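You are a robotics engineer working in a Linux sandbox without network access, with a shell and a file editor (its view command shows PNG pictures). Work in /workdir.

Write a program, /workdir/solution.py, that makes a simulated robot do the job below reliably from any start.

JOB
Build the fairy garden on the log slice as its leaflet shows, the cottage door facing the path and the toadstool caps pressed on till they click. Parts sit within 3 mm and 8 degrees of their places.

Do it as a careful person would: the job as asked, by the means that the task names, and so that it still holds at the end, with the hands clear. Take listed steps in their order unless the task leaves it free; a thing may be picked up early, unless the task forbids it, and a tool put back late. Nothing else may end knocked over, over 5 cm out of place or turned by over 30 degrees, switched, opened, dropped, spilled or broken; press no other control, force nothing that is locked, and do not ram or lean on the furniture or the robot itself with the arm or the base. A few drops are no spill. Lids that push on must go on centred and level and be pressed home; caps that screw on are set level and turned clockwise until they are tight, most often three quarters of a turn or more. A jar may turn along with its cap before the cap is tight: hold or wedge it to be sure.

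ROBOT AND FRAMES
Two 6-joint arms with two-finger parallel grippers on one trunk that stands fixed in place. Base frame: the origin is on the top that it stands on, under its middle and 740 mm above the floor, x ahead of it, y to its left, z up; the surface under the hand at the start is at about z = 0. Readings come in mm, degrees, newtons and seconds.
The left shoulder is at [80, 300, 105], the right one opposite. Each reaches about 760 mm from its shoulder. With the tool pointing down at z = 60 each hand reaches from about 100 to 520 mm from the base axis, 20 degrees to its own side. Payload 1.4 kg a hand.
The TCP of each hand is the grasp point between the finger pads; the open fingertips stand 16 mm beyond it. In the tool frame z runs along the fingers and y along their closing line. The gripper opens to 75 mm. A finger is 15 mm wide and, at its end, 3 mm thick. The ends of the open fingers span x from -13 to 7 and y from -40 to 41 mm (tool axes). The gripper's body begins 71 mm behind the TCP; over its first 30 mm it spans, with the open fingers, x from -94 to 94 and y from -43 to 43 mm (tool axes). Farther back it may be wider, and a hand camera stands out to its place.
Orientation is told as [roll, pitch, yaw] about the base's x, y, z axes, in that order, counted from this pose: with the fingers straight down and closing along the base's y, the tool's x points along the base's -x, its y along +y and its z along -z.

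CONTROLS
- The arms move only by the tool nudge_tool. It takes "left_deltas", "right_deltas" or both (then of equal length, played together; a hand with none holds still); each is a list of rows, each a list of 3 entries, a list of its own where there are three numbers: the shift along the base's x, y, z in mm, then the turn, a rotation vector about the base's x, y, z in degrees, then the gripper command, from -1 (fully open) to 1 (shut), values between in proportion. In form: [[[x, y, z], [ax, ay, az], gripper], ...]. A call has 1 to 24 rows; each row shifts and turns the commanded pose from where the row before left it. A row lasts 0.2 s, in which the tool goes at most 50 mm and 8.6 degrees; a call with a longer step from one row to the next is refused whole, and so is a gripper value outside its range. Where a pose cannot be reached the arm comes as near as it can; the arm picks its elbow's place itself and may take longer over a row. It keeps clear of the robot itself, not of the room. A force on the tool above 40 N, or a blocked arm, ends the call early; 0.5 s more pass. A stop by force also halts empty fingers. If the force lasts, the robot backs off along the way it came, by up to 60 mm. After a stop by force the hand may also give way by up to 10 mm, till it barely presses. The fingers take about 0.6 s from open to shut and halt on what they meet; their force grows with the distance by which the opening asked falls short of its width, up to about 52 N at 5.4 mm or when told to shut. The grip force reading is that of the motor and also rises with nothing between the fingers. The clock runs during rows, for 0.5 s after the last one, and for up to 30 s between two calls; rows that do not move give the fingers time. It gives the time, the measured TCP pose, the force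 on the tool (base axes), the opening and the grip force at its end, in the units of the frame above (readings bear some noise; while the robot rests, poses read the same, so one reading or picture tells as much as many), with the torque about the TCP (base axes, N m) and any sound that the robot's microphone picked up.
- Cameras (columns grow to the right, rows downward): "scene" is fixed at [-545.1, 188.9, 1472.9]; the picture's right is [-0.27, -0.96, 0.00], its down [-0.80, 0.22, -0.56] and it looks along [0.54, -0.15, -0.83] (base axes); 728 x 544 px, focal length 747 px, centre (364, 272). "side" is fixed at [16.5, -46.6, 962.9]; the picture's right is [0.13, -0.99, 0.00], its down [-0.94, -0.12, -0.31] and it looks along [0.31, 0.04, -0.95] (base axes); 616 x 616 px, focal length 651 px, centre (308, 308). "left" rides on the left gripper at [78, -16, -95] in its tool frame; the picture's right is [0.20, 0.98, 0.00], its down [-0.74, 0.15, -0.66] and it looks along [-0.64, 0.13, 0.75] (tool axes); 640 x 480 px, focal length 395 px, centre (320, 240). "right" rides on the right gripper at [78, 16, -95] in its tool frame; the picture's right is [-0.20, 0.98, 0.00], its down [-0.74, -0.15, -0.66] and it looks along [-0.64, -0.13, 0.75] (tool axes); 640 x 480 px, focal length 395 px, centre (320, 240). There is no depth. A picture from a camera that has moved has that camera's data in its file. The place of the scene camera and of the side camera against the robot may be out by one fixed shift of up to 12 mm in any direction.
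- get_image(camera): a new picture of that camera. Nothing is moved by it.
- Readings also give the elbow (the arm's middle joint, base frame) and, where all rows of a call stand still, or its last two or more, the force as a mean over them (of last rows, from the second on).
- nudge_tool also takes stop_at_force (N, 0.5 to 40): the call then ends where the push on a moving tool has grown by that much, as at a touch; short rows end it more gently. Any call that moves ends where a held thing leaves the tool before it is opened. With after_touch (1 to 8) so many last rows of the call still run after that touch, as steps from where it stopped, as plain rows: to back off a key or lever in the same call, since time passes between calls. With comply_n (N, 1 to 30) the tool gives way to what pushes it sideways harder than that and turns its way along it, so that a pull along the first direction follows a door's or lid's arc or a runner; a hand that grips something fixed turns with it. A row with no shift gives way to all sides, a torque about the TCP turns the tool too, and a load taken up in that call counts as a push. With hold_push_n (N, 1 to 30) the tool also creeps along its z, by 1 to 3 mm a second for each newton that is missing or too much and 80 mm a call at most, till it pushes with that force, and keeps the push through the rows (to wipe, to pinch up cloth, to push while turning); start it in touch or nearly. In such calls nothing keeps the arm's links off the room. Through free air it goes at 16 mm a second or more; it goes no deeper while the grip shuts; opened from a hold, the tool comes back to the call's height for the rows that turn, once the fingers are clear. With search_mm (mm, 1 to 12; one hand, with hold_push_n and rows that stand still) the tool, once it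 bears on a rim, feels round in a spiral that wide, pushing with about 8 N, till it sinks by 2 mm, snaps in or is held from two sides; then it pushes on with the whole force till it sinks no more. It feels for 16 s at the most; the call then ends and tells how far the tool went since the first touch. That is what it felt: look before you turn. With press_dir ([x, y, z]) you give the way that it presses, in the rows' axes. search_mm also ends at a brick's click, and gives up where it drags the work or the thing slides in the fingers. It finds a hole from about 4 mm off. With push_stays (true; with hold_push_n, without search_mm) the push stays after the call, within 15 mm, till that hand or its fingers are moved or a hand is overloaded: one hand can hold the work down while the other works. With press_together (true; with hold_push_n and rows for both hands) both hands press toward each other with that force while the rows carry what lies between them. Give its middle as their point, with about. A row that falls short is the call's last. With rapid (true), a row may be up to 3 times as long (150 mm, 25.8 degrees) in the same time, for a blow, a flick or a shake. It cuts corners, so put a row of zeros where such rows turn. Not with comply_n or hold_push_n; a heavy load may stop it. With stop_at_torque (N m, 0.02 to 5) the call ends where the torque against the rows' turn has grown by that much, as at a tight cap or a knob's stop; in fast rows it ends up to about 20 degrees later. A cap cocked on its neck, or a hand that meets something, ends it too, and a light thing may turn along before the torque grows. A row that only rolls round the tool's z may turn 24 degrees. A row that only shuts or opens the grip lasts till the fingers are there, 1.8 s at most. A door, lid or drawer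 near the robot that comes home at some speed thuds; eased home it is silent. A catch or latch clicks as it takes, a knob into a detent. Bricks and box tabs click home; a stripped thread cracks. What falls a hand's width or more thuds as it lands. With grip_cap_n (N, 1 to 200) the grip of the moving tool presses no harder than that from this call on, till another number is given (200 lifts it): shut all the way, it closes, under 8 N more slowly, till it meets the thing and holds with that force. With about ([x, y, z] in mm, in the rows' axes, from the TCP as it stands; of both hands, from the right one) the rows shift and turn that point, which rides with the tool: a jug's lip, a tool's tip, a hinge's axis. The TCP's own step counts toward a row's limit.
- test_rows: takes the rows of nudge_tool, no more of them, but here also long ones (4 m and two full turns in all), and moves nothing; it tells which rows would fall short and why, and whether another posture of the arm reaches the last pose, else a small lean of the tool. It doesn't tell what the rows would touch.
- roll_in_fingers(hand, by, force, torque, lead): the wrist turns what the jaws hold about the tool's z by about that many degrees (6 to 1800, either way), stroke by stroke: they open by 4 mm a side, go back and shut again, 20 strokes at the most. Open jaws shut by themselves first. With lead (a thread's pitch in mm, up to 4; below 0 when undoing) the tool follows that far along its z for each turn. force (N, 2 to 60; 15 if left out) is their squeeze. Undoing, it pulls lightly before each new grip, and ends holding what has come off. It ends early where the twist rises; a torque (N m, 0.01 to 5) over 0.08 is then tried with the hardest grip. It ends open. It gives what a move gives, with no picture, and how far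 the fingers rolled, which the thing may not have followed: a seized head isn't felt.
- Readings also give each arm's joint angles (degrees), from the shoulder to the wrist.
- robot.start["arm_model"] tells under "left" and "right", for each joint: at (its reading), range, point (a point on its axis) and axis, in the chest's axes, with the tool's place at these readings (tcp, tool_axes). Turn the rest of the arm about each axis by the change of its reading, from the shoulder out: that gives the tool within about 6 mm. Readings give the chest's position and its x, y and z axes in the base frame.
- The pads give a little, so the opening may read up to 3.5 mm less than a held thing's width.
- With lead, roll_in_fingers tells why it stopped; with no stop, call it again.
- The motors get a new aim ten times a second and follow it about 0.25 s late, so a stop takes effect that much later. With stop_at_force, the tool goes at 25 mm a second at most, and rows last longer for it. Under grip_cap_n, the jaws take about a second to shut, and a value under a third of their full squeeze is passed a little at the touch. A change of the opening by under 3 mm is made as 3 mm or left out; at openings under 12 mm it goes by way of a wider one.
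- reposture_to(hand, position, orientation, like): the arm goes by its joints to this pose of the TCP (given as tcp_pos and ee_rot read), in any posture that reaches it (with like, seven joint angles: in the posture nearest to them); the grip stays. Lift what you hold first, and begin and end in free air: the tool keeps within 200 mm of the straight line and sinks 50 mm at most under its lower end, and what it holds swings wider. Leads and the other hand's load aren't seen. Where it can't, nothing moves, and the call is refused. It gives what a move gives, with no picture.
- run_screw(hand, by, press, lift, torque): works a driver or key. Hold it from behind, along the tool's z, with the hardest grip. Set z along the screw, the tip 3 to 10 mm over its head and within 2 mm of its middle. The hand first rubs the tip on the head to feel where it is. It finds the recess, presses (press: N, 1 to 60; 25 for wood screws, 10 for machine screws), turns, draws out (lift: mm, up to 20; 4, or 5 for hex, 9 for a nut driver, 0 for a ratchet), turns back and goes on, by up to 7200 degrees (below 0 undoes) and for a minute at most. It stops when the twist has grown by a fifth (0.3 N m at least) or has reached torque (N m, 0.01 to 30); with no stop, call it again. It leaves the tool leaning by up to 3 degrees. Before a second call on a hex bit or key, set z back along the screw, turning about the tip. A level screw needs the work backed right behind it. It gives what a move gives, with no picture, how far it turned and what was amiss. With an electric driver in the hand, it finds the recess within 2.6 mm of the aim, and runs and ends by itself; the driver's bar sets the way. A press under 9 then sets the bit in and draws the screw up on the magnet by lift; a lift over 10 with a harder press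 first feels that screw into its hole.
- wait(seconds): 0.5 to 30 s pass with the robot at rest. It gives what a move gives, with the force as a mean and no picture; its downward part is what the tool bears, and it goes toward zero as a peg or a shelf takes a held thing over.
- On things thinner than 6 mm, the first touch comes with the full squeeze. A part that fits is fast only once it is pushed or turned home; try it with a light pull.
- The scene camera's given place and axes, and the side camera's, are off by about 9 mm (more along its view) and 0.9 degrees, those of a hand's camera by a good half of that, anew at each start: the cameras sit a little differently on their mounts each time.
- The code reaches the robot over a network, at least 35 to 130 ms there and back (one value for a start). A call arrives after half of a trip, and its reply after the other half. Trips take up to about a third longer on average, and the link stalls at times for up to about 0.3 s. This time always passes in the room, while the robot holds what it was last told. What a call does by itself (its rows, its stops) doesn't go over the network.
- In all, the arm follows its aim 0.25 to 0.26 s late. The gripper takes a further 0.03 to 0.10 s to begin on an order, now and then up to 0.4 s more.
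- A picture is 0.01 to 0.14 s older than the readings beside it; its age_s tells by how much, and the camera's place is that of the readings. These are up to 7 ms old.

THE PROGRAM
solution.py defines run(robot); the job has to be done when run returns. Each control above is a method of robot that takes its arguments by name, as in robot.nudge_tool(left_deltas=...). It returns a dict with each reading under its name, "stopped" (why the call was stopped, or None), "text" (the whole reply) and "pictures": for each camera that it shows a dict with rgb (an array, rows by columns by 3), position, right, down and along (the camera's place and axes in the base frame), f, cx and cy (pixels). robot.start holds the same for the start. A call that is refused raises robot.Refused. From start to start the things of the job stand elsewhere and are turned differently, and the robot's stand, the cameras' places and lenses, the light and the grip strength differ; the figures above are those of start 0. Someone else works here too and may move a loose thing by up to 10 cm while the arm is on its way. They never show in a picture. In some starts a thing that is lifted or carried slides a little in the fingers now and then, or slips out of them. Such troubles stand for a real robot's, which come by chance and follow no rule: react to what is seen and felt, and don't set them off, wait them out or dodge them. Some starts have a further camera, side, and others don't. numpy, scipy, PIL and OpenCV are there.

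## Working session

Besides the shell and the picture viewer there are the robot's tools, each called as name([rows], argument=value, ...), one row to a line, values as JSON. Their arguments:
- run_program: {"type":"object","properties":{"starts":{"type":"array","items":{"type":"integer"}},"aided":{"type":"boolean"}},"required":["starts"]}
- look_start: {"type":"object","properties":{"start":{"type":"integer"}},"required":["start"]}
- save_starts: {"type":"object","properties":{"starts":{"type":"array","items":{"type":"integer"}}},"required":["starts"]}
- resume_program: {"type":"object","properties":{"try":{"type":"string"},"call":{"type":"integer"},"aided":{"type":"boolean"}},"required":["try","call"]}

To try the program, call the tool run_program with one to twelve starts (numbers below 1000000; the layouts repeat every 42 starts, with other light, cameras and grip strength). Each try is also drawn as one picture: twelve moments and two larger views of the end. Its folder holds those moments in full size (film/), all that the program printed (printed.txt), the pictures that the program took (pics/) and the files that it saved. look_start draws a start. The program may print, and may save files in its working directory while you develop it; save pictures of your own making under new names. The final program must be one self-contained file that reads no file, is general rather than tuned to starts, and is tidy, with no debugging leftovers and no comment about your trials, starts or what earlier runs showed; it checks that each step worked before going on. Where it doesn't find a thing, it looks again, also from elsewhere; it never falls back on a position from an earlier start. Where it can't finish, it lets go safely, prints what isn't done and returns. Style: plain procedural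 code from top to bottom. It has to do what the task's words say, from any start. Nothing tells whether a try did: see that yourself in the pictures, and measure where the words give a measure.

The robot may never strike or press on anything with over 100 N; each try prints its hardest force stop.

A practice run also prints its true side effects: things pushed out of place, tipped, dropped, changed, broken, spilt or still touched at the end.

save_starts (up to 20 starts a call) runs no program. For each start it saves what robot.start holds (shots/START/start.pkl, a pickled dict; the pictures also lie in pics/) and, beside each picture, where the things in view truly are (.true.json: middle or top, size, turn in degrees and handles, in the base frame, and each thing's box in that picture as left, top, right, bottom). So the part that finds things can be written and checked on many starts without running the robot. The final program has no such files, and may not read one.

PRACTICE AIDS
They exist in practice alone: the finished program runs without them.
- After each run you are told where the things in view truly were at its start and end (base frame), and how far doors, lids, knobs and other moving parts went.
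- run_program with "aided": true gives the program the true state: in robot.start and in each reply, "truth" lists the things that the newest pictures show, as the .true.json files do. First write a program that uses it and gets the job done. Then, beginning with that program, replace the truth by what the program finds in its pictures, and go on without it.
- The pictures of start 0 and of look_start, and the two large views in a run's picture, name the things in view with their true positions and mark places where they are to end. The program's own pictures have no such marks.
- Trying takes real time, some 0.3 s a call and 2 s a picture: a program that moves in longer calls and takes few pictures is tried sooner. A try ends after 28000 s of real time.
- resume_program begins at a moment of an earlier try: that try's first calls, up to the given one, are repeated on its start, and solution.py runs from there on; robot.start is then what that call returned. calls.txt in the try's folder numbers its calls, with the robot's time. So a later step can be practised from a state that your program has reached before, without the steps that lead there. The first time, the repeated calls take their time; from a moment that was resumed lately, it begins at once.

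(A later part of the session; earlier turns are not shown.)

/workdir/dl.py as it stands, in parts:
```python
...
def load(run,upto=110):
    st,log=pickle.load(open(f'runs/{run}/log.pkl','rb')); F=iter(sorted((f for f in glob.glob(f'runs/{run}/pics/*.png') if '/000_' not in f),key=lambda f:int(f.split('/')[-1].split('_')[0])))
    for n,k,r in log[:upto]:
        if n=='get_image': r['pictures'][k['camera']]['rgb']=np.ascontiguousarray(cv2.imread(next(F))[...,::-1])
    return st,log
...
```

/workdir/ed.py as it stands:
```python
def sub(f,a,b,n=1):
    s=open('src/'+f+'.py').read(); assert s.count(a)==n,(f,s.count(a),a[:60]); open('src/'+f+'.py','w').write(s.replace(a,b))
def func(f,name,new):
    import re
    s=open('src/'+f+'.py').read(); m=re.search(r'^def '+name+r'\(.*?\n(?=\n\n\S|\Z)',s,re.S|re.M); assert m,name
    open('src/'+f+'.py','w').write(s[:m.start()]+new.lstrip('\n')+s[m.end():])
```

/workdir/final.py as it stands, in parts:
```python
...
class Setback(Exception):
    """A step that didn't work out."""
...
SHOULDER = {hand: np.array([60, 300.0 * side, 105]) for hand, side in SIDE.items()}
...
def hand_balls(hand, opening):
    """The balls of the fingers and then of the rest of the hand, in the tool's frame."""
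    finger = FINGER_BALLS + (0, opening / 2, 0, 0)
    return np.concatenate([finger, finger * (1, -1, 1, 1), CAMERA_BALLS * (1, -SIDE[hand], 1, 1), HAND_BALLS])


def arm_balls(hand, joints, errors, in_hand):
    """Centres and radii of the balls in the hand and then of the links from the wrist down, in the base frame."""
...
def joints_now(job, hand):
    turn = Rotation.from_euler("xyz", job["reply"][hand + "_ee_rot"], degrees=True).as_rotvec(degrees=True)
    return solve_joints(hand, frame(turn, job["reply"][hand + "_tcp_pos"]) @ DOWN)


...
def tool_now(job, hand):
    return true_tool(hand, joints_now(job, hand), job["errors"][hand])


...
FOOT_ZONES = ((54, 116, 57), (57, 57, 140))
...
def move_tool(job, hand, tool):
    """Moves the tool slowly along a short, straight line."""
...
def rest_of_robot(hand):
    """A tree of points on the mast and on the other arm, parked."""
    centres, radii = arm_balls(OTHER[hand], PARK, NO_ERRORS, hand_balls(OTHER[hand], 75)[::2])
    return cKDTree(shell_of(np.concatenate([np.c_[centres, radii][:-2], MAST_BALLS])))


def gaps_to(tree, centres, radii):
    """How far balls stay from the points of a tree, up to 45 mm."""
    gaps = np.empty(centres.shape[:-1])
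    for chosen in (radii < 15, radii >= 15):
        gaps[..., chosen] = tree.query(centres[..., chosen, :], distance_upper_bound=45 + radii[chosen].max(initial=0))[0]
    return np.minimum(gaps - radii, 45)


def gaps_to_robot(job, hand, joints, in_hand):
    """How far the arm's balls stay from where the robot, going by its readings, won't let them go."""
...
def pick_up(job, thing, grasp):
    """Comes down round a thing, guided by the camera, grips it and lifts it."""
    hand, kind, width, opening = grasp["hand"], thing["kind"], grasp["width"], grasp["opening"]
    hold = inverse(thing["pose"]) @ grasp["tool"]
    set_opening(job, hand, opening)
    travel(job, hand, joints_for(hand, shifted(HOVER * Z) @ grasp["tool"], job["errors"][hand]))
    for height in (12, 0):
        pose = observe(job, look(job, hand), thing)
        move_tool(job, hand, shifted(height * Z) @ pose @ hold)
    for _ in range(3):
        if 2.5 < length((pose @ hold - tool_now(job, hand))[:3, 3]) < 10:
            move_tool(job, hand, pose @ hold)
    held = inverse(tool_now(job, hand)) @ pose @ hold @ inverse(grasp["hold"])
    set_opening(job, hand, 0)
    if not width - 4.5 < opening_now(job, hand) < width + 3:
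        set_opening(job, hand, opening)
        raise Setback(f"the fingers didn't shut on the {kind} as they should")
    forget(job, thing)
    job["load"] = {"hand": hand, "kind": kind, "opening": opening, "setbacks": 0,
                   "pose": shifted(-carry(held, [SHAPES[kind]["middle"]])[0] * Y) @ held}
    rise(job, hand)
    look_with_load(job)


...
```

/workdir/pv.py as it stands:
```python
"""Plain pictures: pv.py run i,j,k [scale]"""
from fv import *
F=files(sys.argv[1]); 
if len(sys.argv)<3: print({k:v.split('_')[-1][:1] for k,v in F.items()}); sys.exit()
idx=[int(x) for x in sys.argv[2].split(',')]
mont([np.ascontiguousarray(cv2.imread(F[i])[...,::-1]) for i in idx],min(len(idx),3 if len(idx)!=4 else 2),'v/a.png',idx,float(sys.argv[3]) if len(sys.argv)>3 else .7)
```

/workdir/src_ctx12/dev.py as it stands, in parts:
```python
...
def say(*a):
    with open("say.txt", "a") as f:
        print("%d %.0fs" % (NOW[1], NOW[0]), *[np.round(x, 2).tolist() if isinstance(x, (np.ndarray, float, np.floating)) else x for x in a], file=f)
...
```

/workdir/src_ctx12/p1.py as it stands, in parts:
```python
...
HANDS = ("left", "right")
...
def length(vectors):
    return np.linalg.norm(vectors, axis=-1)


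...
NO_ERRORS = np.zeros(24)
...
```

```bash
cd /workdir && python pv.py 030_start210012 275,279 0.9; grep -n "RANGE\|def joint_room" -A3 src/p1.py | head -30; ls runs/030_start210012/film; python - <<'EOF'
import pickle,numpy as np
for run,a,b in (('029_start840012',283,300),):
  st,log=pickle.load(open(f'runs/{run}/log.pkl','rb'))
  for i in range(a,b+14):
    n,k,r=log[i]
    if n!='nudge_tool': continue
    d=np.array([x[0]+x[1] for x in k['left_deltas']]).sum(0).round(1) if 'left_deltas' in k else ''
    print(i+1,n,d,r.get('left_tcp_pos'),r.get('left_ee_rot'),r.get('left_joint angles'),r.get('left_contact_force'),r.get('stopped'),[x for x in r if 'reach' in x])
EOF
```

```text
193:def joint_room(joints):
194-    """Degrees left to the nearest joint limit."""
195-    return np.minimum(joints - JOINT_LOW, JOINT_HIGH - joints).min(-1)
196-
00_0s.png
01_38s.png
02_78s.png
03_105s.png
04_185s.png
05_263s.png
06_364s.png
07_532s.png
08_751s.png
09_879s.png
10_1027s.png
11_1161s.png
288 nudge_tool [  3.4   2.5 -16.1   1.6  -1.4   0.5] [42.7, 113.4, 49.0] [-5.0, -25.6, -71.1] [95.2, -34.3, 0.0, 147.0, 41.8, 95.5, 21.8] [-2.9, -2.1, 3.3] None []
290 nudge_tool [ 3.2  1.9 -2.1 -0.1 -1.3 -0.7] [42.5, 112.5, 50.2] [-5.5, -26.7, -70.6] [95.5, -35.4, 0.0, 147.4, 41.3, 95.9, 22.2] [-3.9, -3.6, 6.6] None []
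292 nudge_tool [ 3.4  2.8 -3.3  1.1 -1.3 -1. ] [42.1, 112.5, 48.6] [-5.5, -26.5, -70.5] [95.4, -35.2, 0.0, 147.6, 41.1, 95.7, 22.3] [-5.4, -4.2, 7.2] None []
295 nudge_tool [ 1.   0.7 42.  -0.  -0.   0. ] [53.2, 117.6, 81.2] [-1.2, -26.7, -74.1] [95.1, -36.3, 0.0, 140.4, 50.4, 98.1, 18.8] [-1.9, -0.2, -1.3] None []
296 nudge_tool [0. 0. 0. 0. 0. 0.] [52.9, 117.7, 81.3] [-1.2, -26.7, -74.3] [95.2, -36.3, 0.0, 140.3, 50.4, 98.1, 18.8] [-2.0, -0.7, -0.1] None []
299 nudge_tool [ 33.  -67.  108.9 -18.6  -0.3  15.7] [88.7, 56.8, 187.2] [-7.4, -42.3, -56.4] [88.9, -33.3, 0.0, 121.2, 51.4, 104.5, 24.2] [0.6, 1.1, -2.5] None []
300 nudge_tool [ -37.7   59.6 -100.4   19.3   -6.9  -72.3] [53.8, 115.7, 89.4] [3.3, -26.5, -134.9] [85.7, -33.3, 0.0, 136.8, 56.0, 72.6, -45.3] [-0.4, -0.3, -0.8] None []
304 nudge_tool [ -2.3   0.3 -31.1   0.3  -0.6  -1.5] [50.9, 116.7, 58.8] [3.1, -25.8, -136.3] [86.9, -32.3, 0.0, 143.2, 49.3, 72.9, -45.6] [0.4, 0.0, 0.1] None []
308 nudge_tool [ -0.9  -1.4 -13.   -0.3  -0.3  -0.3] [50.6, 115.8, 45.3] [3.8, -25.7, -137.0] [87.5, -31.9, 0.0, 146.1, 45.5, 73.3, -45.7] [0.2, 0.1, 0.4] None []
309 nudge_tool [0. 0. 0. 0. 0. 0.] [50.3, 115.6, 45.0] [3.8, -25.8, -137.0] [87.6, -31.9, 0.0, 146.2, 45.3, 73.4, -45.5] [-0.6, 0.2, 0.2] None []
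311 nudge_tool [ 0.9  0.7 42.   0.  -0.   0. ] [50.8, 117.3, 84.4] [3.6, -25.7, -137.0] [87.4, -33.2, 0.0, 137.8, 55.3, 73.2, -45.8] [0.5, -0.3, 0.6] None []
```

View /workdir/v/a.png

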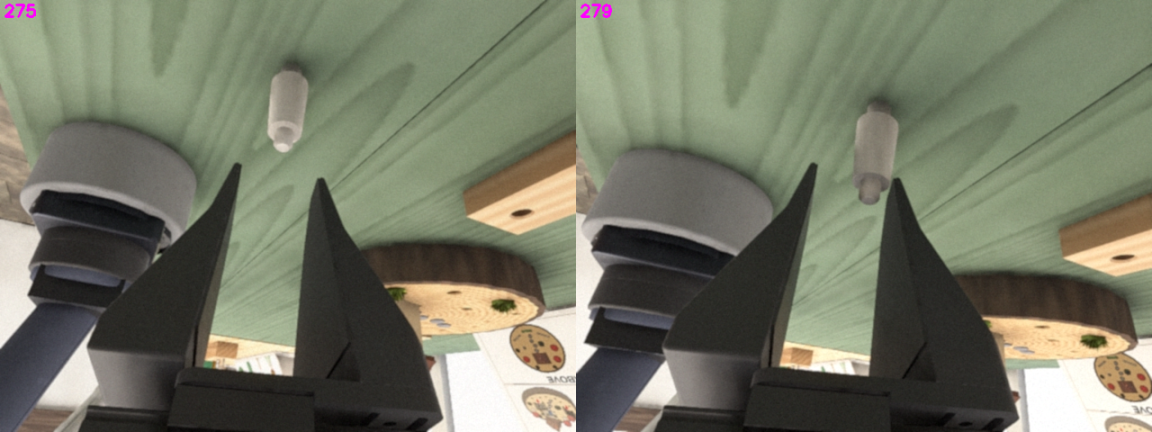

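```bash
cd /workdir && cat > t45.py <<'EOF'
"""Self gaps along all logged rests of the arm vs. force readings"""
import off2; from off2 import *
rows=[]
for d in sorted(glob.glob('runs/02[6789]_start*')+glob.glob('runs/03*_start*')):
    st,log=pickle.load(open(d+'/log.pkl','rb')); job=pickle.load(open(d+'/job.pkl','rb')); job['refused']={h:[] for h in HANDS}
    for i,(n,k,r) in enumerate(log):
        if n!='nudge_tool' or isinstance(r,str): continue
        hand='left' if 'left_deltas' in k else 'right'; job['reply']=r; j=joints_now(job,hand)
        if j[2]<125: continue
        hb=hand_balls(hand,r[hand+'_grip_width']); c=len(hb); out=[]
        for E in (NO_ERRORS,job['errors'][hand]):
            centres,radii=arm_balls(hand,j,E,hb)
            g=length(centres[:c,None]-centres[None,-9:])-radii[-9:]-radii[:c,None]
            a,b=np.unravel_index(g.argmin(),g.shape); out+=[round(float(g.min()),1),hb[a,:3].round().tolist(),int(b)]
        rows.append((out[3],d[5:],i+1,hand,j.round(),out,round(float(gaps_to_robot(job,hand,j,hb)[:-3].min()),1),r[hand+'_contact_force']))
rows.sort(key=lambda r:r[0])
for r in rows[:60]: print(*r[1:])
print(len(rows))
EOF
python t45.py; grep -n "JOINT_LOW\s*=\|JOINT_LOW," -A2 src/p1.py
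```

```text
026_start420012 393 left [ 51. -24. 136.  81. 104.  38.] [7.0, [2.0, 20.0, -12.0], 8, -8.0, [3.0, 19.0, -5.0], 8] 3.9 [-0.4, -0.7, 0.1]
026_start420012 433 left [ 33.  -6. 132.  82.  92.  18.] [12.2, [87.0, -18.0, -105.0], 1, -7.0, [5.0, 8.0, 14.0], 8] 5.9 [0.0, -0.5, -0.3]
030_start210012 373 left [ 47. -18. 136.  79. 101.  37.] [10.0, [0.0, 23.0, -21.0], 8, -6.4, [3.0, 20.0, -5.0], 8] 1.8 [0.6, -1.3, 0.7]
026_start420012 385 left [ 51. -23. 137.  78. 103.  39.] [9.4, [0.0, 22.0, -21.0], 8, -5.7, [2.0, 20.0, -12.0], 8] 3.1 [1.2, -0.5, 0.5]
029_start840012 395 left [ 30.  -1. 130.  83.  90.  18.] [14.1, [5.0, 15.0, 14.0], 8, -5.3, [5.0, 15.0, 14.0], 8] 5.9 [0.2, -0.7, -1.3]
026_start420012 389 left [ 51. -21. 143.  71. 104.  39.] [9.0, [-6.0, 28.0, -45.0], 8, -3.9, [-6.0, 28.0, -45.0], 8] 2.2 [0.1, 0.2, 0.5]
026_start420012 422 left [ 30.  -6. 131.  82.  91.  18.] [14.8, [87.0, -18.0, -105.0], 1, -3.9, [5.0, 15.0, 14.0], 8] 7.3 [-0.1, 0.2, -0.4]
027_start840003 822 right [-12. -22. 131.  64.  89.  -7.] [2.4, [87.0, 18.0, -105.0], 0, -1.9, [87.0, 18.0, -105.0], 0] 8.4 [-1.3, -0.8, 5.0]
027_start840003 826 right [-12. -22. 131.  64.  89.  -7.] [2.6, [87.0, 18.0, -105.0], 0, -1.7, [87.0, 18.0, -105.0], 0] 8.6 [-0.4, -0.5, 0.2]
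027_start840003 823 right [-12. -22. 131.  64.  89.  -7.] [2.7, [87.0, 18.0, -105.0], 0, -1.6, [87.0, 18.0, -105.0], 0] 8.7 [1.0, 0.7, -0.3]
026_start420012 426 left [ 31.  -3. 136.  75.  91.  18.] [11.2, [87.0, -18.0, -105.0], 1, -1.4, [5.0, 15.0, 14.0], 7] -0.4 [0.4, -0.3, 0.7]
027_start840009 466 left [ 97. -19. 143.  43.  92.   8.] [5.2, [87.0, -18.0, -105.0], 8, -1.1, [87.0, -18.0, -105.0], 8] 13.2 [-0.3, -0.3, 0.5]
027_start840009 467 left [ 97. -19. 143.  42.  92.   9.] [5.5, [87.0, -18.0, -105.0], 8, -0.8, [87.0, -18.0, -105.0], 8] 13.6 [-0.8, -0.2, 1.1]
029_start840039 189 right [ -4. -37. 150.  57.  96.  42.] [15.5, [-8.0, -48.0, -59.0], 8, -0.1, [-8.0, -48.0, -59.0], 8] 16.4 [0.4, 0.0, 1.0]
027_start840003 821 right [-12. -22. 130.  65.  89.  -7.] [4.2, [87.0, 18.0, -105.0], 0, -0.0, [87.0, 18.0, -105.0], 0] 10.2 [0.4, 1.3, 0.1]
027_start840009 462 left [ 98. -20. 141.  46.  92.   9.] [6.2, [87.0, -18.0, -105.0], 8, 0.2, [87.0, -18.0, -105.0], 8] 13.5 [0.5, -0.8, 0.3]
026_start840015 121 right [  8.  -1. 132.  77.  78. -29.] [-3.6, [87.0, 18.0, -105.0], 1, 0.4, [87.0, 18.0, -105.0], 1] 2.4 [1.0, -0.9, 4.7]
026_start700040 229 right [  7. -16. 141.  45.  86. -24.] [6.4, [87.0, 18.0, -105.0], 8, 0.7, [87.0, 18.0, -105.0], 8] 14.4 [0.3, -0.8, 0.2]
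026_start700040 228 right [  7. -16. 141.  45.  86. -24.] [6.6, [87.0, 18.0, -105.0], 8, 0.9, [87.0, 18.0, -105.0], 8] 14.6 [0.2, -0.6, 0.2]
029_start840039 181 right [ -2. -38. 141.  67.  96.  44.] [15.8, [-8.0, -48.0, -59.0], 8, 0.9, [-6.0, -46.0, -45.0], 8] 14.5 [0.4, -0.6, 0.1]
026_start420012 430 left [ 33.  -2. 138.  72.  92.  18.] [10.9, [87.0, -18.0, -105.0], 0, 1.0, [5.0, 15.0, 14.0], 7] -2.0 [1.5, 0.3, 0.3]
026_start420012 431 left [ 33.  -2. 138.  72.  91.  18.] [10.3, [87.0, -18.0, -105.0], 0, 1.2, [5.0, 8.0, 14.0], 7] -3.0 [0.1, 0.1, 0.1]
026_start840015 85 right [-21. -20. 134.  80.  78.  36.] [6.7, [-2.0, -41.0, -32.0], 8, 1.5, [0.0, -38.0, -21.0], 8] 6.8 [0.0, -0.2, 0.3]
030_start210012 285 left [ 94. -36. 139.  51.  94.  15.] [11.7, [87.0, -18.0, -105.0], 8, 1.5, [87.0, -18.0, -105.0], 8] 9.7 [-1.2, -0.8, 1.5]
026_start840001 152 left [104. -24. 145.  51.  82. -36.] [1.1, [87.0, -18.0, -105.0], 8, 1.6, [87.0, -18.0, -105.0], 8] 6.7 [-0.2, 1.2, 0.3]
029_start840039 185 right [ -5. -36. 147.  59.  95.  41.] [17.3, [-8.0, -48.0, -59.0], 8, 1.6, [-8.0, -48.0, -59.0], 8] 19.8 [-0.5, 0.9, 1.5]
029_start840012 296 left [ 95. -36. 140.  50.  98.  19.] [12.8, [87.0, -18.0, -105.0], 8, 1.8, [87.0, -18.0, -105.0], 8] 13.8 [-2.0, -0.7, -0.1]
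028_start840023 143 right [-43.  -9. 135.  52.  92.  -8.] [7.4, [87.0, 18.0, -105.0], 8, 1.9, [87.0, 18.0, -105.0], 8] 12.7 [-0.7, 0.4, 1.2]
028_start840023 142 right [-43.  -9. 135.  52.  92.  -8.] [7.6, [87.0, 18.0, -105.0], 8, 2.0, [87.0, 18.0, -105.0], 8] 12.7 [-1.0, 0.7, -0.3]
029_start840012 295 left [ 95. -36. 140.  50.  98.  19.] [13.0, [87.0, -18.0, -105.0], 8, 2.0, [87.0, -18.0, -105.0], 8] 14.1 [-1.9, -0.2, -1.3]
026_start840015 87 right [-21. -21. 128.  87.  78.  37.] [10.3, [4.0, -34.0, 10.0], 8, 2.1, [5.0, -34.0, 14.0], 8] 7.3 [0.3, 0.1, 0.0]
026_start840015 116 right [  8.  -2. 130.  78.  77. -29.] [-1.8, [87.0, 18.0, -105.0], 1, 2.2, [87.0, 18.0, -105.0], 1] 4.2 [0.6, -0.2, -0.3]
026_start420012 319 left [ 95. -36. 145.  45.  96.  21.] [15.4, [87.0, -18.0, -105.0], 8, 2.4, [87.0, -18.0, -105.0], 8] 18.9 [-0.2, -1.3, 1.1]
026_start840001 153 left [104. -24. 145.  51.  82. -36.] [1.9, [87.0, -18.0, -105.0], 8, 2.4, [87.0, -18.0, -105.0], 8] 7.6 [0.0, 0.4, 0.6]
029_start840012 283 left [ 95. -37. 145.  44.  95.  20.] [15.5, [87.0, -18.0, -105.0], 8, 2.6, [87.0, -18.0, -105.0], 8] 20.0 [-0.9, -1.9, 1.4]
026_start840015 120 right [  8.  -1. 132.  74.  77. -29.] [-0.9, [87.0, 18.0, -105.0], 1, 2.7, [87.0, 18.0, -105.0], 1] 5.1 [-0.4, 0.1, -0.1]
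030_start210012 277 left [ 95. -36. 144.  44.  94.  20.] [15.7, [87.0, -18.0, -105.0], 8, 2.7, [87.0, -18.0, -105.0], 8] 20.7 [-2.3, -2.4, 3.6]
026_start840015 81 right [-21. -20. 134.  80.  78.  36.] [8.4, [-2.0, -41.0, -32.0], 8, 2.8, [0.0, -38.0, -21.0], 8] 7.9 [0.3, 0.2, 0.3]
027_start840003 102 right [-48. -23. 136.  73.  82. -34.] [4.6, [87.0, 18.0, -105.0], 0, 3.1, [87.0, 18.0, -105.0], 0] 10.6 [-0.4, -0.2, 0.6]
027_start840003 106 right [-48. -23. 136.  73.  82. -34.] [4.7, [87.0, 18.0, -105.0], 0, 3.1, [87.0, 18.0, -105.0], 0] 10.7 [-0.4, 0.4, 0.1]
029_start840039 190 right [ -3. -37. 150.  57.  96.  43.] [18.1, [-8.0, -30.0, -78.0], 8, 3.2, [-8.0, -41.0, -59.0], 8] 19.9 [0.0, 0.1, 2.0]
029_start840036 269 left [ 21. -41. 150.  60. 102.  44.] [10.8, [-8.0, 30.0, -78.0], 8, 3.5, [-8.0, 30.0, -78.0], 8] 13.0 [-0.8, -0.3, 0.3]
029_start840036 270 left [ 21. -41. 150.  60. 102.  43.] [10.8, [-8.0, 30.0, -78.0], 8, 3.5, [-8.0, 30.0, -78.0], 8] 13.0 [-0.5, -0.5, 0.0]
030_start210012 281 left [ 95. -35. 146.  42.  93.  20.] [17.3, [87.0, -18.0, -105.0], 8, 3.8, [87.0, -18.0, -105.0], 8] 16.9 [-4.9, -4.1, 8.8]
028_start840031 457 right [-35. -34. 152.  55.  82. -49.] [8.8, [87.0, 18.0, -105.0], 8, 3.9, [87.0, 18.0, -105.0], 8] 11.6 [1.0, -0.7, 0.0]
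030_start210012 283 left [ 94. -35. 147.  41.  93.  20.] [17.4, [87.0, -18.0, -105.0], 8, 3.9, [87.0, -18.0, -105.0], 8] 17.0 [-5.4, -3.2, 7.2]
028_start840031 456 right [-35. -35. 152.  55.  81. -49.] [8.8, [87.0, 18.0, -105.0], 8, 4.0, [87.0, 18.0, -105.0], 8] 11.6 [0.9, -0.2, 0.7]
027_start840014 149 left [ 93.  -9. 136.  55.  90.   3.] [4.8, [87.0, -18.0, -105.0], 8, 4.1, [87.0, -18.0, -105.0], 8] 6.4 [-0.4, 0.1, 0.7]
030_start210012 282 left [ 95. -36. 147.  41.  93.  20.] [17.7, [87.0, -18.0, -105.0], 8, 4.1, [87.0, -18.0, -105.0], 8] 19.7 [-5.6, -4.3, 6.7]
029_start840012 288 left [ 95. -34. 147.  42.  96.  22.] [17.7, [87.0, -18.0, -105.0], 8, 4.2, [87.0, -18.0, -105.0], 8] 15.3 [-2.9, -2.1, 3.3]
029_start840039 103 right [ 97. -21. 136.  56.  87. -27.] [12.9, [87.0, 18.0, -105.0], 8, 4.3, [87.0, 18.0, -105.0], 0] 9.2 [0.6, -0.3, 1.5]
029_start840039 104 right [ 96. -21. 136.  56.  87. -27.] [13.0, [87.0, 18.0, -105.0], 8, 4.4, [87.0, 18.0, -105.0], 0] 9.4 [0.9, 0.2, 1.4]
029_start840012 290 left [ 95. -35. 147.  41.  96.  22.] [18.2, [87.0, -18.0, -105.0], 8, 4.5, [87.0, -18.0, -105.0], 8] 15.4 [-3.9, -3.6, 6.6]
030_start210001 177 left [104. -23. 145.  51.  82. -38.] [5.3, [87.0, -18.0, -105.0], 8, 4.5, [87.0, -18.0, -105.0], 8] 11.1 [-0.3, -0.1, 0.1]
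027_start700040 159 right [  7. -16. 140.  45.  86. -25.] [9.0, [87.0, 18.0, -105.0], 8, 4.6, [87.0, 18.0, -105.0], 8] 17.0 [0.0, 0.1, -0.4]
030_start210001 178 left [104. -23. 145.  50.  82. -38.] [5.5, [87.0, -18.0, -105.0], 8, 4.6, [87.0, -18.0, -105.0], 8] 11.3 [0.1, -0.2, -0.3]
026_start700040 224 right [  7. -17. 138.  50.  86. -25.] [11.1, [87.0, 18.0, -105.0], 8, 4.7, [87.0, 18.0, -105.0], 8] 16.4 [2.1, -0.4, -0.1]
027_start700040 154 right [  7. -17. 138.  50.  86. -25.] [10.0, [87.0, 18.0, -105.0], 8, 4.7, [87.0, 18.0, -105.0], 8] 14.8 [0.5, 0.8, 0.8]
027_start840014 148 left [ 93.  -9. 136.  56.  90.   3.] [5.4, [87.0, -18.0, -105.0], 8, 4.7, [87.0, -18.0, -105.0], 8] 6.8 [0.2, 1.0, -0.1]
029_start840041 477 left [  3.  -5. 142.  64.  87.  18.] [9.1, [87.0, -18.0, -105.0], 0, 4.7, [87.0, -18.0, -105.0], 0] 5.0 [0.1, 0.7, 2.6]
1678
100:JOINT_LOW = np.array([-148, -88, 20, -88, 2, -118.0])
101-JOINT_HIGH = np.array([173, 118, 175, 88, 178, 118.0])
102-JOINT_ZERO = np.array([0, 0, 0, 0, 90, 0.0])
--
195:    return np.minimum(joints - JOINT_LOW, JOINT_HIGH - joints).min(-1)
196-
```

```bash
cd /workdir && python - <<'EOF'
import glob,re,numpy as np
n=0
for d in sorted(glob.glob('runs/02[6789]_start*')+glob.glob('runs/03*_start*')):
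    L=open(d+'/say.txt').read().split('\n')
    for i,l in enumerate(L):
        if ' gripped ' in l:
            n+=1; t=np.array(eval(l[l.index('['):]))
            if np.linalg.norm(t[3:])>4.5: print(d[5:],l,'| again',sum(' again' in x for x in L[i-3:i]),'|',L[i+1][:70] if 'SETBACK' in L[i+1] else '')
print(n)
EOF
```

```text
Traceback (most recent call last):
  File "<stdin>", line 7, in <module>
ValueError: substring not found
```

```bash
cd /workdir && python - <<'EOF'
import glob,re,numpy as np
n=0
for d in sorted(glob.glob('runs/02[6789]_start*')+glob.glob('runs/03*_start*')):
    L=open(d+'/say.txt').read().split('\n')
    for i,l in enumerate(L):
        if ' gripped ' in l and '[' in l:
            n+=1; t=np.array(eval(l[l.index('['):]))
            if np.linalg.norm(t[3:])>4.5: print(d[5:],l,'| again',sum(' again' in x for x in L[i-3:i]),'|',L[i+1][:70] if 'SETBACK' in L[i+1] else '')
print(n)
EOF
```

```text
026_start840000 151 233s gripped roof 66.8 64.9 [0.18, -0.29, -0.02, -2.63, -2.09, -3.92] | again 0 | 
026_start840000 678 831s gripped fence 52 50.8 [0.69, -0.66, -0.29, -2.7, 0.04, -5.67] | again 0 | 
026_start840007 374 489s gripped stem 16 14.3 [-0.11, 0.27, 0.01, 4.1, -0.82, 3.89] | again 0 | 
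027_start840020 456 528s gripped cap 32 31.1 [0.01, 0.03, 0.08, 1.96, -0.44, 4.7] | again 0 | 
027_start840020 500 571s gripped cap 32 30.8 [0.16, 0.47, 0.08, 5.01, 0.17, 4.45] | again 0 | 
028_start840022 186 254s gripped pot 16.5 14.7 [-0.52, -0.44, 0.03, -6.31, 1.03, -4.9] | again 0 | 
028_start840022 332 379s gripped stem 16 15.3 [-0.12, -0.7, -0.07, -3.3, 0.79, -4.73] | again 0 | 
028_start840024 356 425s gripped stem 16 14.1 [-0.11, 0.62, -0.18, 6.62, 0.45, 4.17] | again 0 | 
028_start840030 166 250s gripped roof 66.8 0.0 [0.01, 0.31, 0.16, 2.79, 2.23, 3.18] | again 0 | 167 252s SETBACK the fingers didn't shut on the roof as they should
028_start840030 476 619s gripped stem 16 15.5 [-0.17, -0.56, -0.33, -5.87, -0.48, -3.68] | again 0 | 
028_start840032 451 517s gripped cap 32 31.2 [0.01, 0.22, -0.08, 1.78, 0.57, 4.17] | again 0 | 
030_start210012 282 364s gripped stem 16 0.0 [-1.57, 0.93, 4.12, 6.04, 9.59, 5.07] | again 0 | 283 366s SETBACK the fingers didn't shut on the stem as they should
792
```

```bash
cd /workdir && cat > e9.py <<'EOF'
from ed import *
sub('p7','''        if 2.5 < length((pose @ hold - tool_now(job, hand))[:3, 3]) < 10:
            say("again", (pose @ hold - tool_now(job, hand))[:3, 3])
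            move_tool(job, hand, pose @ hold)
''','''        miss = length((pose @ hold - tool_now(job, hand))[:3, 3])
        say("miss", miss)
        if miss > 10:
            raise Setback(f"the {hand} hand was held up on its way to the {kind}")
        if miss > 2.5:
            move_tool(job, hand, pose @ hold)
''')
func('p6','gaps_to_robot','''
def gaps_between(centres, radii, count, links):
    """How far the first so many of an arm's balls, those in the hand, stay from those of its own links."""
    distances = length(centres[..., :count, None, :] - centres[..., None, links, :])
    return (distances - radii[links]).min(-1) - radii[:count]


def gaps_to_robot(job, hand, joints, in_hand):
    """How far the arm's balls stay from the arm itself, and from where the robot won't let them go by its readings."""
    count, (centres, radii) = len(in_hand), arm_balls(hand, joints, NO_ERRORS, in_hand)
    own = [gaps_between(*arm_balls(hand, joints, job["errors"][hand], in_hand), count, slice(-9, None)) + 2]
    radii[:count] -= 6 * (in_hand[:, 0] > 60)
    x, y, z = np.moveaxis(abs(centres[..., :count, :]) - SHOULDER["left"] * (0, 1, 0), -1, 0)
    own += [np.maximum(np.hypot(centres[..., :count, 0] - SHOULDER["left"][0], y * depth / width) - depth, z - top)
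            - radii[:count] for depth, width, top in FOOT_ZONES]
    gaps = gaps_to(rest_of_robot(hand), centres, radii)
    gaps[..., :count] = np.min([gaps[..., :count], gaps_between(centres, radii, count, slice(-9, -3)), *own], 0)
    for posture, lack in job["refused"][hand]:
        gaps -= lack * np.exp(-(length(joints - posture)[..., None] / 25) ** 2)
    return gaps
''')
EOF
python e9.py; cat t34.py; (python t34.py src_ctx12 '0 1 3 4 8 9 12 13 14 15 16 18 19 27 28 35 37 39 41' > a.log 2>&1 &); python t34.py src '0 1 3 4 8 9 12 13 14 15 16 18 19 27 28 35 37 39 41' > b.log 2>&1; paste -d'\n' a.log b.log | cut -c1-250
```

```text
"""Plans whole builds offline: t34.py srcdir layouts"""
import os,sys,time,pickle
os.environ['OPENBLAS_NUM_THREADS']='1'
for f in('p1','p1b','p2','p3','p4','p5','p6','p7','p8'): exec(compile(open(f'{sys.argv[1]}/{f}.py').read(),f,'exec'))
cv2.setNumThreads(1); say=lambda *a:0
for s in eval(sys.argv[2]):
    job=pickle.load(open(f'v/lay{s}.pkl','rb')); job["pressed seats"]=set(); t0=time.process_time(); out=[]
    for kind,seats in SEATS.items():
        for seat in seats:
            for n in range(4):
                goal,things=place_on(things_of(job,'slice')[0],*seat),loose_things(job,kind)
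                if not things: break
                thing=min(things,key=lambda t:len(things)>1 and plan_grasp(job,t,t['pose'],goal,{},5)['cost']); g=plan_move(job,thing,goal)
                if 'hand' not in g:
                    try: h,tool,stroke=plan_shove(job,thing); thing['pose']=shifted(.8*stroke*(1,1,0))@thing['pose']; out.append(kind[:3]+':SHOVE')
                    except Setback: out.append(kind[:3]+':STUCK'); break
                    continue
                out.append('%s%s%.1f'%(kind[:3],':' if g['goal'] is goal else '>',g['cost'])); thing['pose']=g['goal']
                if g['goal'] is goal: job['pressed seats']=job.get('pressed seats',set())|{seat}; break
    print(s,'%.0fs'%(time.process_time()-t0),' '.join(out),flush=True)
Traceback (most recent call last):
Traceback (most recent call last):
  File "/workdir/t34.py", line 6, in <module>
  File "/workdir/t34.py", line 6, in <module>
    for s in eval(sys.argv[2]):
  File "<string>", line 1
  File "<string>", line 1
    0 1 3 4 8 9 12 13 14 15 16 18 19 27 28 35 37 39 41
SyntaxError: invalid syntax
SyntaxError: invalid syntax
```

```bash
cd /workdir && (python t34.py src_ctx12 'range(42)' > a.log 2>&1 &); python t34.py src 'range(42)' > b.log 2>&1; python - <<'EOF'
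A=open('a.log').read().split('\n'); B=open('b.log').read().split('\n')
for a,b in zip(A,B):
    if not a or not b: continue
    a,b=a.split(),b.split()
    d=[(x,y) for x,y in zip(a[2:],b[2:]) if x[:4]!=y[:4] or x[4:]!=y[4:] and (x[4:].isalpha() or y[4:].isalpha() or abs(float(x[4:])-float(y[4:]))>.4)]
    print(a[0],a[1],b[1],d if len(a)==len(b) else ' '.join(a[2:])+'\n   -> '+' '.join(b[2:]))
EOF
```

```text
0 11s 12s []
1 6s 7s [('roo:2.9', 'roo:4.3')]
2 8s 9s []
3 13s 14s [('cot:5.8', 'cot:6.8')]
4 46s 51s []
5 7s 8s []
6 9s 10s []
7 12s 12s []
8 14s 15s []
9 7s 7s []
10 9s 9s []
11 8s 9s []
12 19s 24s [('ste:5.0', 'ste:10.6')]
13 13s 15s []
14 5s 6s []
15 16s 18s [('cot>3.4', 'cot>4.9')]
16 13s 12s []
17 16s 15s []
18 15s 19s []
19 20s 23s []
20 9s 10s []
21 6s 7s []
22 10s 12s []
23 11s 12s []
24 9s 9s []
25 14s 15s []
26 9s 10s [('roo:0.7', 'roo:1.1')]
27 22s 24s []
28 10s 10s []
29 13s 15s []
30 6s 6s []
31 8s 9s []
32 9s 9s []
33 19s 21s []
34 9s 10s []
35 8s 8s []
36 11s 12s []
37 22s 25s []
38 12s 13s []
39 8s 9s [('cot:1.2', 'cot:1.7'), ('roo:1.6', 'roo:2.3')]
40 9s 10s []
41 9s 10s []
```

```bash
cd /workdir && cat src/p1.py
```

```text
"""Builds the fairy garden on the log slice.

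The hand cameras do all the seeing. Every thing is modelled as a few coloured convex pieces, and its pose comes
from fitting the model's edges to a picture. The same fits calibrate the arms, whose readings are some degrees off.
Poses are 4 x 4 matrices in the base frame; lengths are in mm and angles in degrees.
"""
import collections
import contextlib
import functools

import cv2
import numpy as np
from scipy.ndimage import binary_erosion
from scipy.sparse.csgraph import dijkstra
from scipy.spatial import ConvexHull, cKDTree
from scipy.spatial.transform import Rotation

HANDS = ("left", "right")
OTHER = {"left": "right", "right": "left"}
SIDE = {"left": 1, "right": -1}
X, Y, Z = np.eye(3)
DOWN = np.diag([-1.0, 1, -1, 1])


class Setback(Exception):
    """A step that didn't work out."""


class NoWay(Setback):
    """A move that wasn't begun, since there is no way to make it."""


# ---------------------------------------------------------------- poses

def frame(turn=(0, 0, 0), shift=(0, 0, 0)):
    """The pose (or stack of poses) with this rotation vector and origin."""
    turn, shift = np.broadcast_arrays(np.radians(turn), np.asarray(shift, float))
    angle = np.linalg.norm(turn, axis=-1)[..., None, None] + 1e-12
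    cross = np.zeros(turn.shape + (3,))
    cross[..., [2, 0, 1], [1, 2, 0]] = turn
    cross[..., [1, 2, 0], [2, 0, 1]] = -turn
    cross /= angle
    pose = np.zeros(turn.shape[:-1] + (4, 4))
    pose[..., :3, :3] = np.eye(3) + np.sin(angle) * cross + (1 - np.cos(angle)) * cross @ cross
    pose[..., :3, 3] = shift
    pose[..., 3, 3] = 1
    return pose


def turned(axis, angle):
    return frame(np.multiply.outer(angle, axis))


def shifted(shift):
    return frame(shift=shift)


def inverse(pose):
    return np.linalg.inv(pose)


def twist(pose):
    """Rotation vector and origin of a pose, as six numbers."""
    turn = Rotation.from_matrix(pose[..., :3, :3].reshape(-1, 3, 3)).as_rotvec(degrees=True)
    return np.concatenate([turn.reshape(pose.shape[:-2] + (3,)), pose[..., :3, 3]], -1)


def adjoint(pose):
    """The matrix that carries a small twist out of the pose's frame."""
    matrix = np.zeros(pose.shape[:-2] + (6, 6))
    matrix[..., :3, :3] = matrix[..., 3:, 3:] = pose[..., :3, :3]
    matrix[..., 3:, :3] = np.radians(np.cross(pose[..., :3, 3:], pose[..., :3, :3], axis=-2))
    return matrix


def carry(pose, points):
    """Points given in the pose's frame, in the frame that the pose is given in."""
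    return np.asarray(points, float) @ np.swapaxes(pose[..., :3, :3], -1, -2) + pose[..., None, :3, 3]


def length(vectors):
    return np.linalg.norm(vectors, axis=-1)


def unit(vectors):
    return vectors / (length(vectors)[..., None] + 1e-12)


def angle_between(first, second):
    return np.degrees(np.arccos(np.clip((unit(first) * unit(second)).sum(-1), -1, 1)))


def grid(*axes):
    """Every combination of the values along the axes, one to a row."""
    return np.stack(np.meshgrid(*axes, indexing="ij"), -1).reshape(-1, len(axes)).astype(float)


# ---------------------------------------------------------------- the arms' kinematics

JOINT_LOW = np.array([-148, -88, 20, -88, 2, -118.0])
JOINT_HIGH = np.array([173, 118, 175, 88, 178, 118.0])
JOINT_ZERO = np.array([0, 0, 0, 0, 90, 0.0])
JOINT_AXES = {hand: np.array([-side * Z, Y, Y, Y, -side * X, -side * Z]) for hand, side in SIDE.items()}
SHOULDER = {hand: np.array([60, 300.0 * side, 105]) for hand, side in SIDE.items()}
LINKS = {hand: np.array([SHOULDER[hand], 20 * X, 264 * Z, (-60, 0, 245), 74.5 * Z, (0, 0, 0)]) for hand in HANDS}
WRIST_TO_TCP = shifted((44, 0, 166))
CAMERA_MOUNT = {"left": frame((-34.37, -27.96, 74.69), (78, -16, -95)),
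                "right": frame((-29.51, -36.25, 96.81), (78, 16, -95))}
LINK_MASSES = np.array([0, 1.2, 1.0, 0.45, 0.4, 0.7])
LINK_MIDDLES = np.array([(0, 0, 0), (0, 0, 132), (-30, 0, 122), (0, 0, 37), (0, 0, 30), (9, 0, 81.0)])

# What the readings leave out: joint offsets, joint sag per N m, the foot's turn and shift, the camera mount's.
OFFSETS, SAG, FOOT, MOUNT = (slice(start, start + 6) for start in (0, 6, 12, 18))
USUAL_ERRORS = np.array([0, 0, 0, 0, 0, 0, 0, 0.04, 0.015, 0.42, 0.95, 0, 0, -0.8, 0, 0, 0, 0, 0, 0, 0, 0, 0, 0])
NO_ERRORS = np.zeros(24)
ERROR_SPREAD = np.array([0.7, 0.7, 0.7, 2.5, 2, 3, 0.01, 0.02, 0.02, 0.2, 0.35, 0.01,
                         0.4, 0.6, 0.3, 6, 6, 3, 0.15, 0.15, 0.15, 0.25, 0.25, 0.35])


def link_poses(hand, joints):
    """The poses of the six links, for one set of joint angles or a stack of them."""
    steps = frame((np.asarray(joints) - JOINT_ZERO)[..., None] * JOINT_AXES[hand], LINKS[hand])
    for index in range(1, 6):
        steps[..., index, :, :] = steps[..., index - 1, :, :] @ steps[..., index, :, :]
    return steps


def read_tool(hand, joints):
    """The tool pose that the robot reads at these joint angles."""
    return link_poses(hand, joints)[..., 5, :, :] @ WRIST_TO_TCP


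def solve_joints(hand, tool):
    """The joint angles at which the robot reads this tool pose; where it is too far away, the elbow is past its end."""
    side = SIDE[hand]
    wrist = (tool @ inverse(WRIST_TO_TCP))[..., :3, 3] - SHOULDER[hand]
    azimuth = np.degrees(np.arctan2(wrist[..., 1], wrist[..., 0]))
    local = turned(Z, -azimuth) @ tool
    pitch = np.arctan2(local[..., 0, 2], local[..., 2, 2]) % (2 * np.pi)
    swing = -np.degrees(np.arcsin(np.clip(local[..., 1, 2], -1, 1)))
    rest = turned(X, -swing) @ turned(Y, -np.degrees(pitch)) @ local
    roll = np.degrees(np.arctan2(rest[..., 1, 0], rest[..., 0, 0]))
    out = length(wrist[..., :2]) - 20 - 74.5 * np.sin(pitch)
    up = wrist[..., 2] - 74.5 * np.cos(pitch)
    upper, fore = 264.0, np.hypot(60, 245)
    bend = np.arccos(np.clip((out ** 2 + up ** 2 - upper ** 2 - fore ** 2) / (2 * upper * fore), -1, 1))
    shoulder = np.arctan2(out, up) - np.arctan2(fore * np.sin(bend), upper + fore * np.cos(bend))
    elbow = bend + np.arctan2(60, 245)
    shoulder, elbow, pitch = np.degrees([shoulder, elbow, pitch])
    return np.stack([-side * azimuth, shoulder, elbow, pitch - shoulder - elbow, 90 - side * swing, -side * roll], -1)


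def joint_errors(hand, joints, errors):
    """How far the joints truly stand from their readings: offsets, and sag under the arm's weight."""
    links = link_poses(hand, joints)
    turns, origins = links[..., :3, :3], links[..., :3, 3]
    axes = (turns @ JOINT_AXES[hand][..., None])[..., 0]
    moments = ((turns @ LINK_MIDDLES[..., None])[..., 0] + origins) * LINK_MASSES[:, None]
    beyond = np.triu(np.ones((6, 6)))
    lever = beyond @ moments - (beyond @ LINK_MASSES)[:, None] * origins
    torques = 0.00981 * (axes[..., 1] * lever[..., 0] - axes[..., 0] * lever[..., 1])
    return errors[OFFSETS] + errors[SAG] * torques


def foot_error(hand, errors):
    foot = shifted(SHOULDER[hand] * (1, 1, 0))
    return foot @ frame(errors[FOOT][:3], errors[FOOT][3:]) @ inverse(foot)


def true_links(hand, joints, errors):
    return foot_error(hand, errors) @ link_poses(hand, joints + joint_errors(hand, joints, errors))


def true_tool(hand, joints, errors):
    return true_links(hand, joints, errors)[..., 5, :, :] @ WRIST_TO_TCP


def true_mount(hand, errors):
    return CAMERA_MOUNT[hand] @ frame(errors[MOUNT][:3], errors[MOUNT][3:])


def true_camera(hand, joints, errors):
    return true_tool(hand, joints, errors) @ true_mount(hand, errors)


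def joints_for(hand, tool, errors):
    """The joint readings at which the tool truly has this pose."""
    true = solve_joints(hand, inverse(foot_error(hand, errors)) @ tool)
    first = true - joint_errors(hand, true, errors)
    return true - joint_errors(hand, first, errors)


def joint_room(joints):
    """Degrees left to the nearest joint limit."""
    return np.minimum(joints - JOINT_LOW, JOINT_HIGH - joints).min(-1)
```

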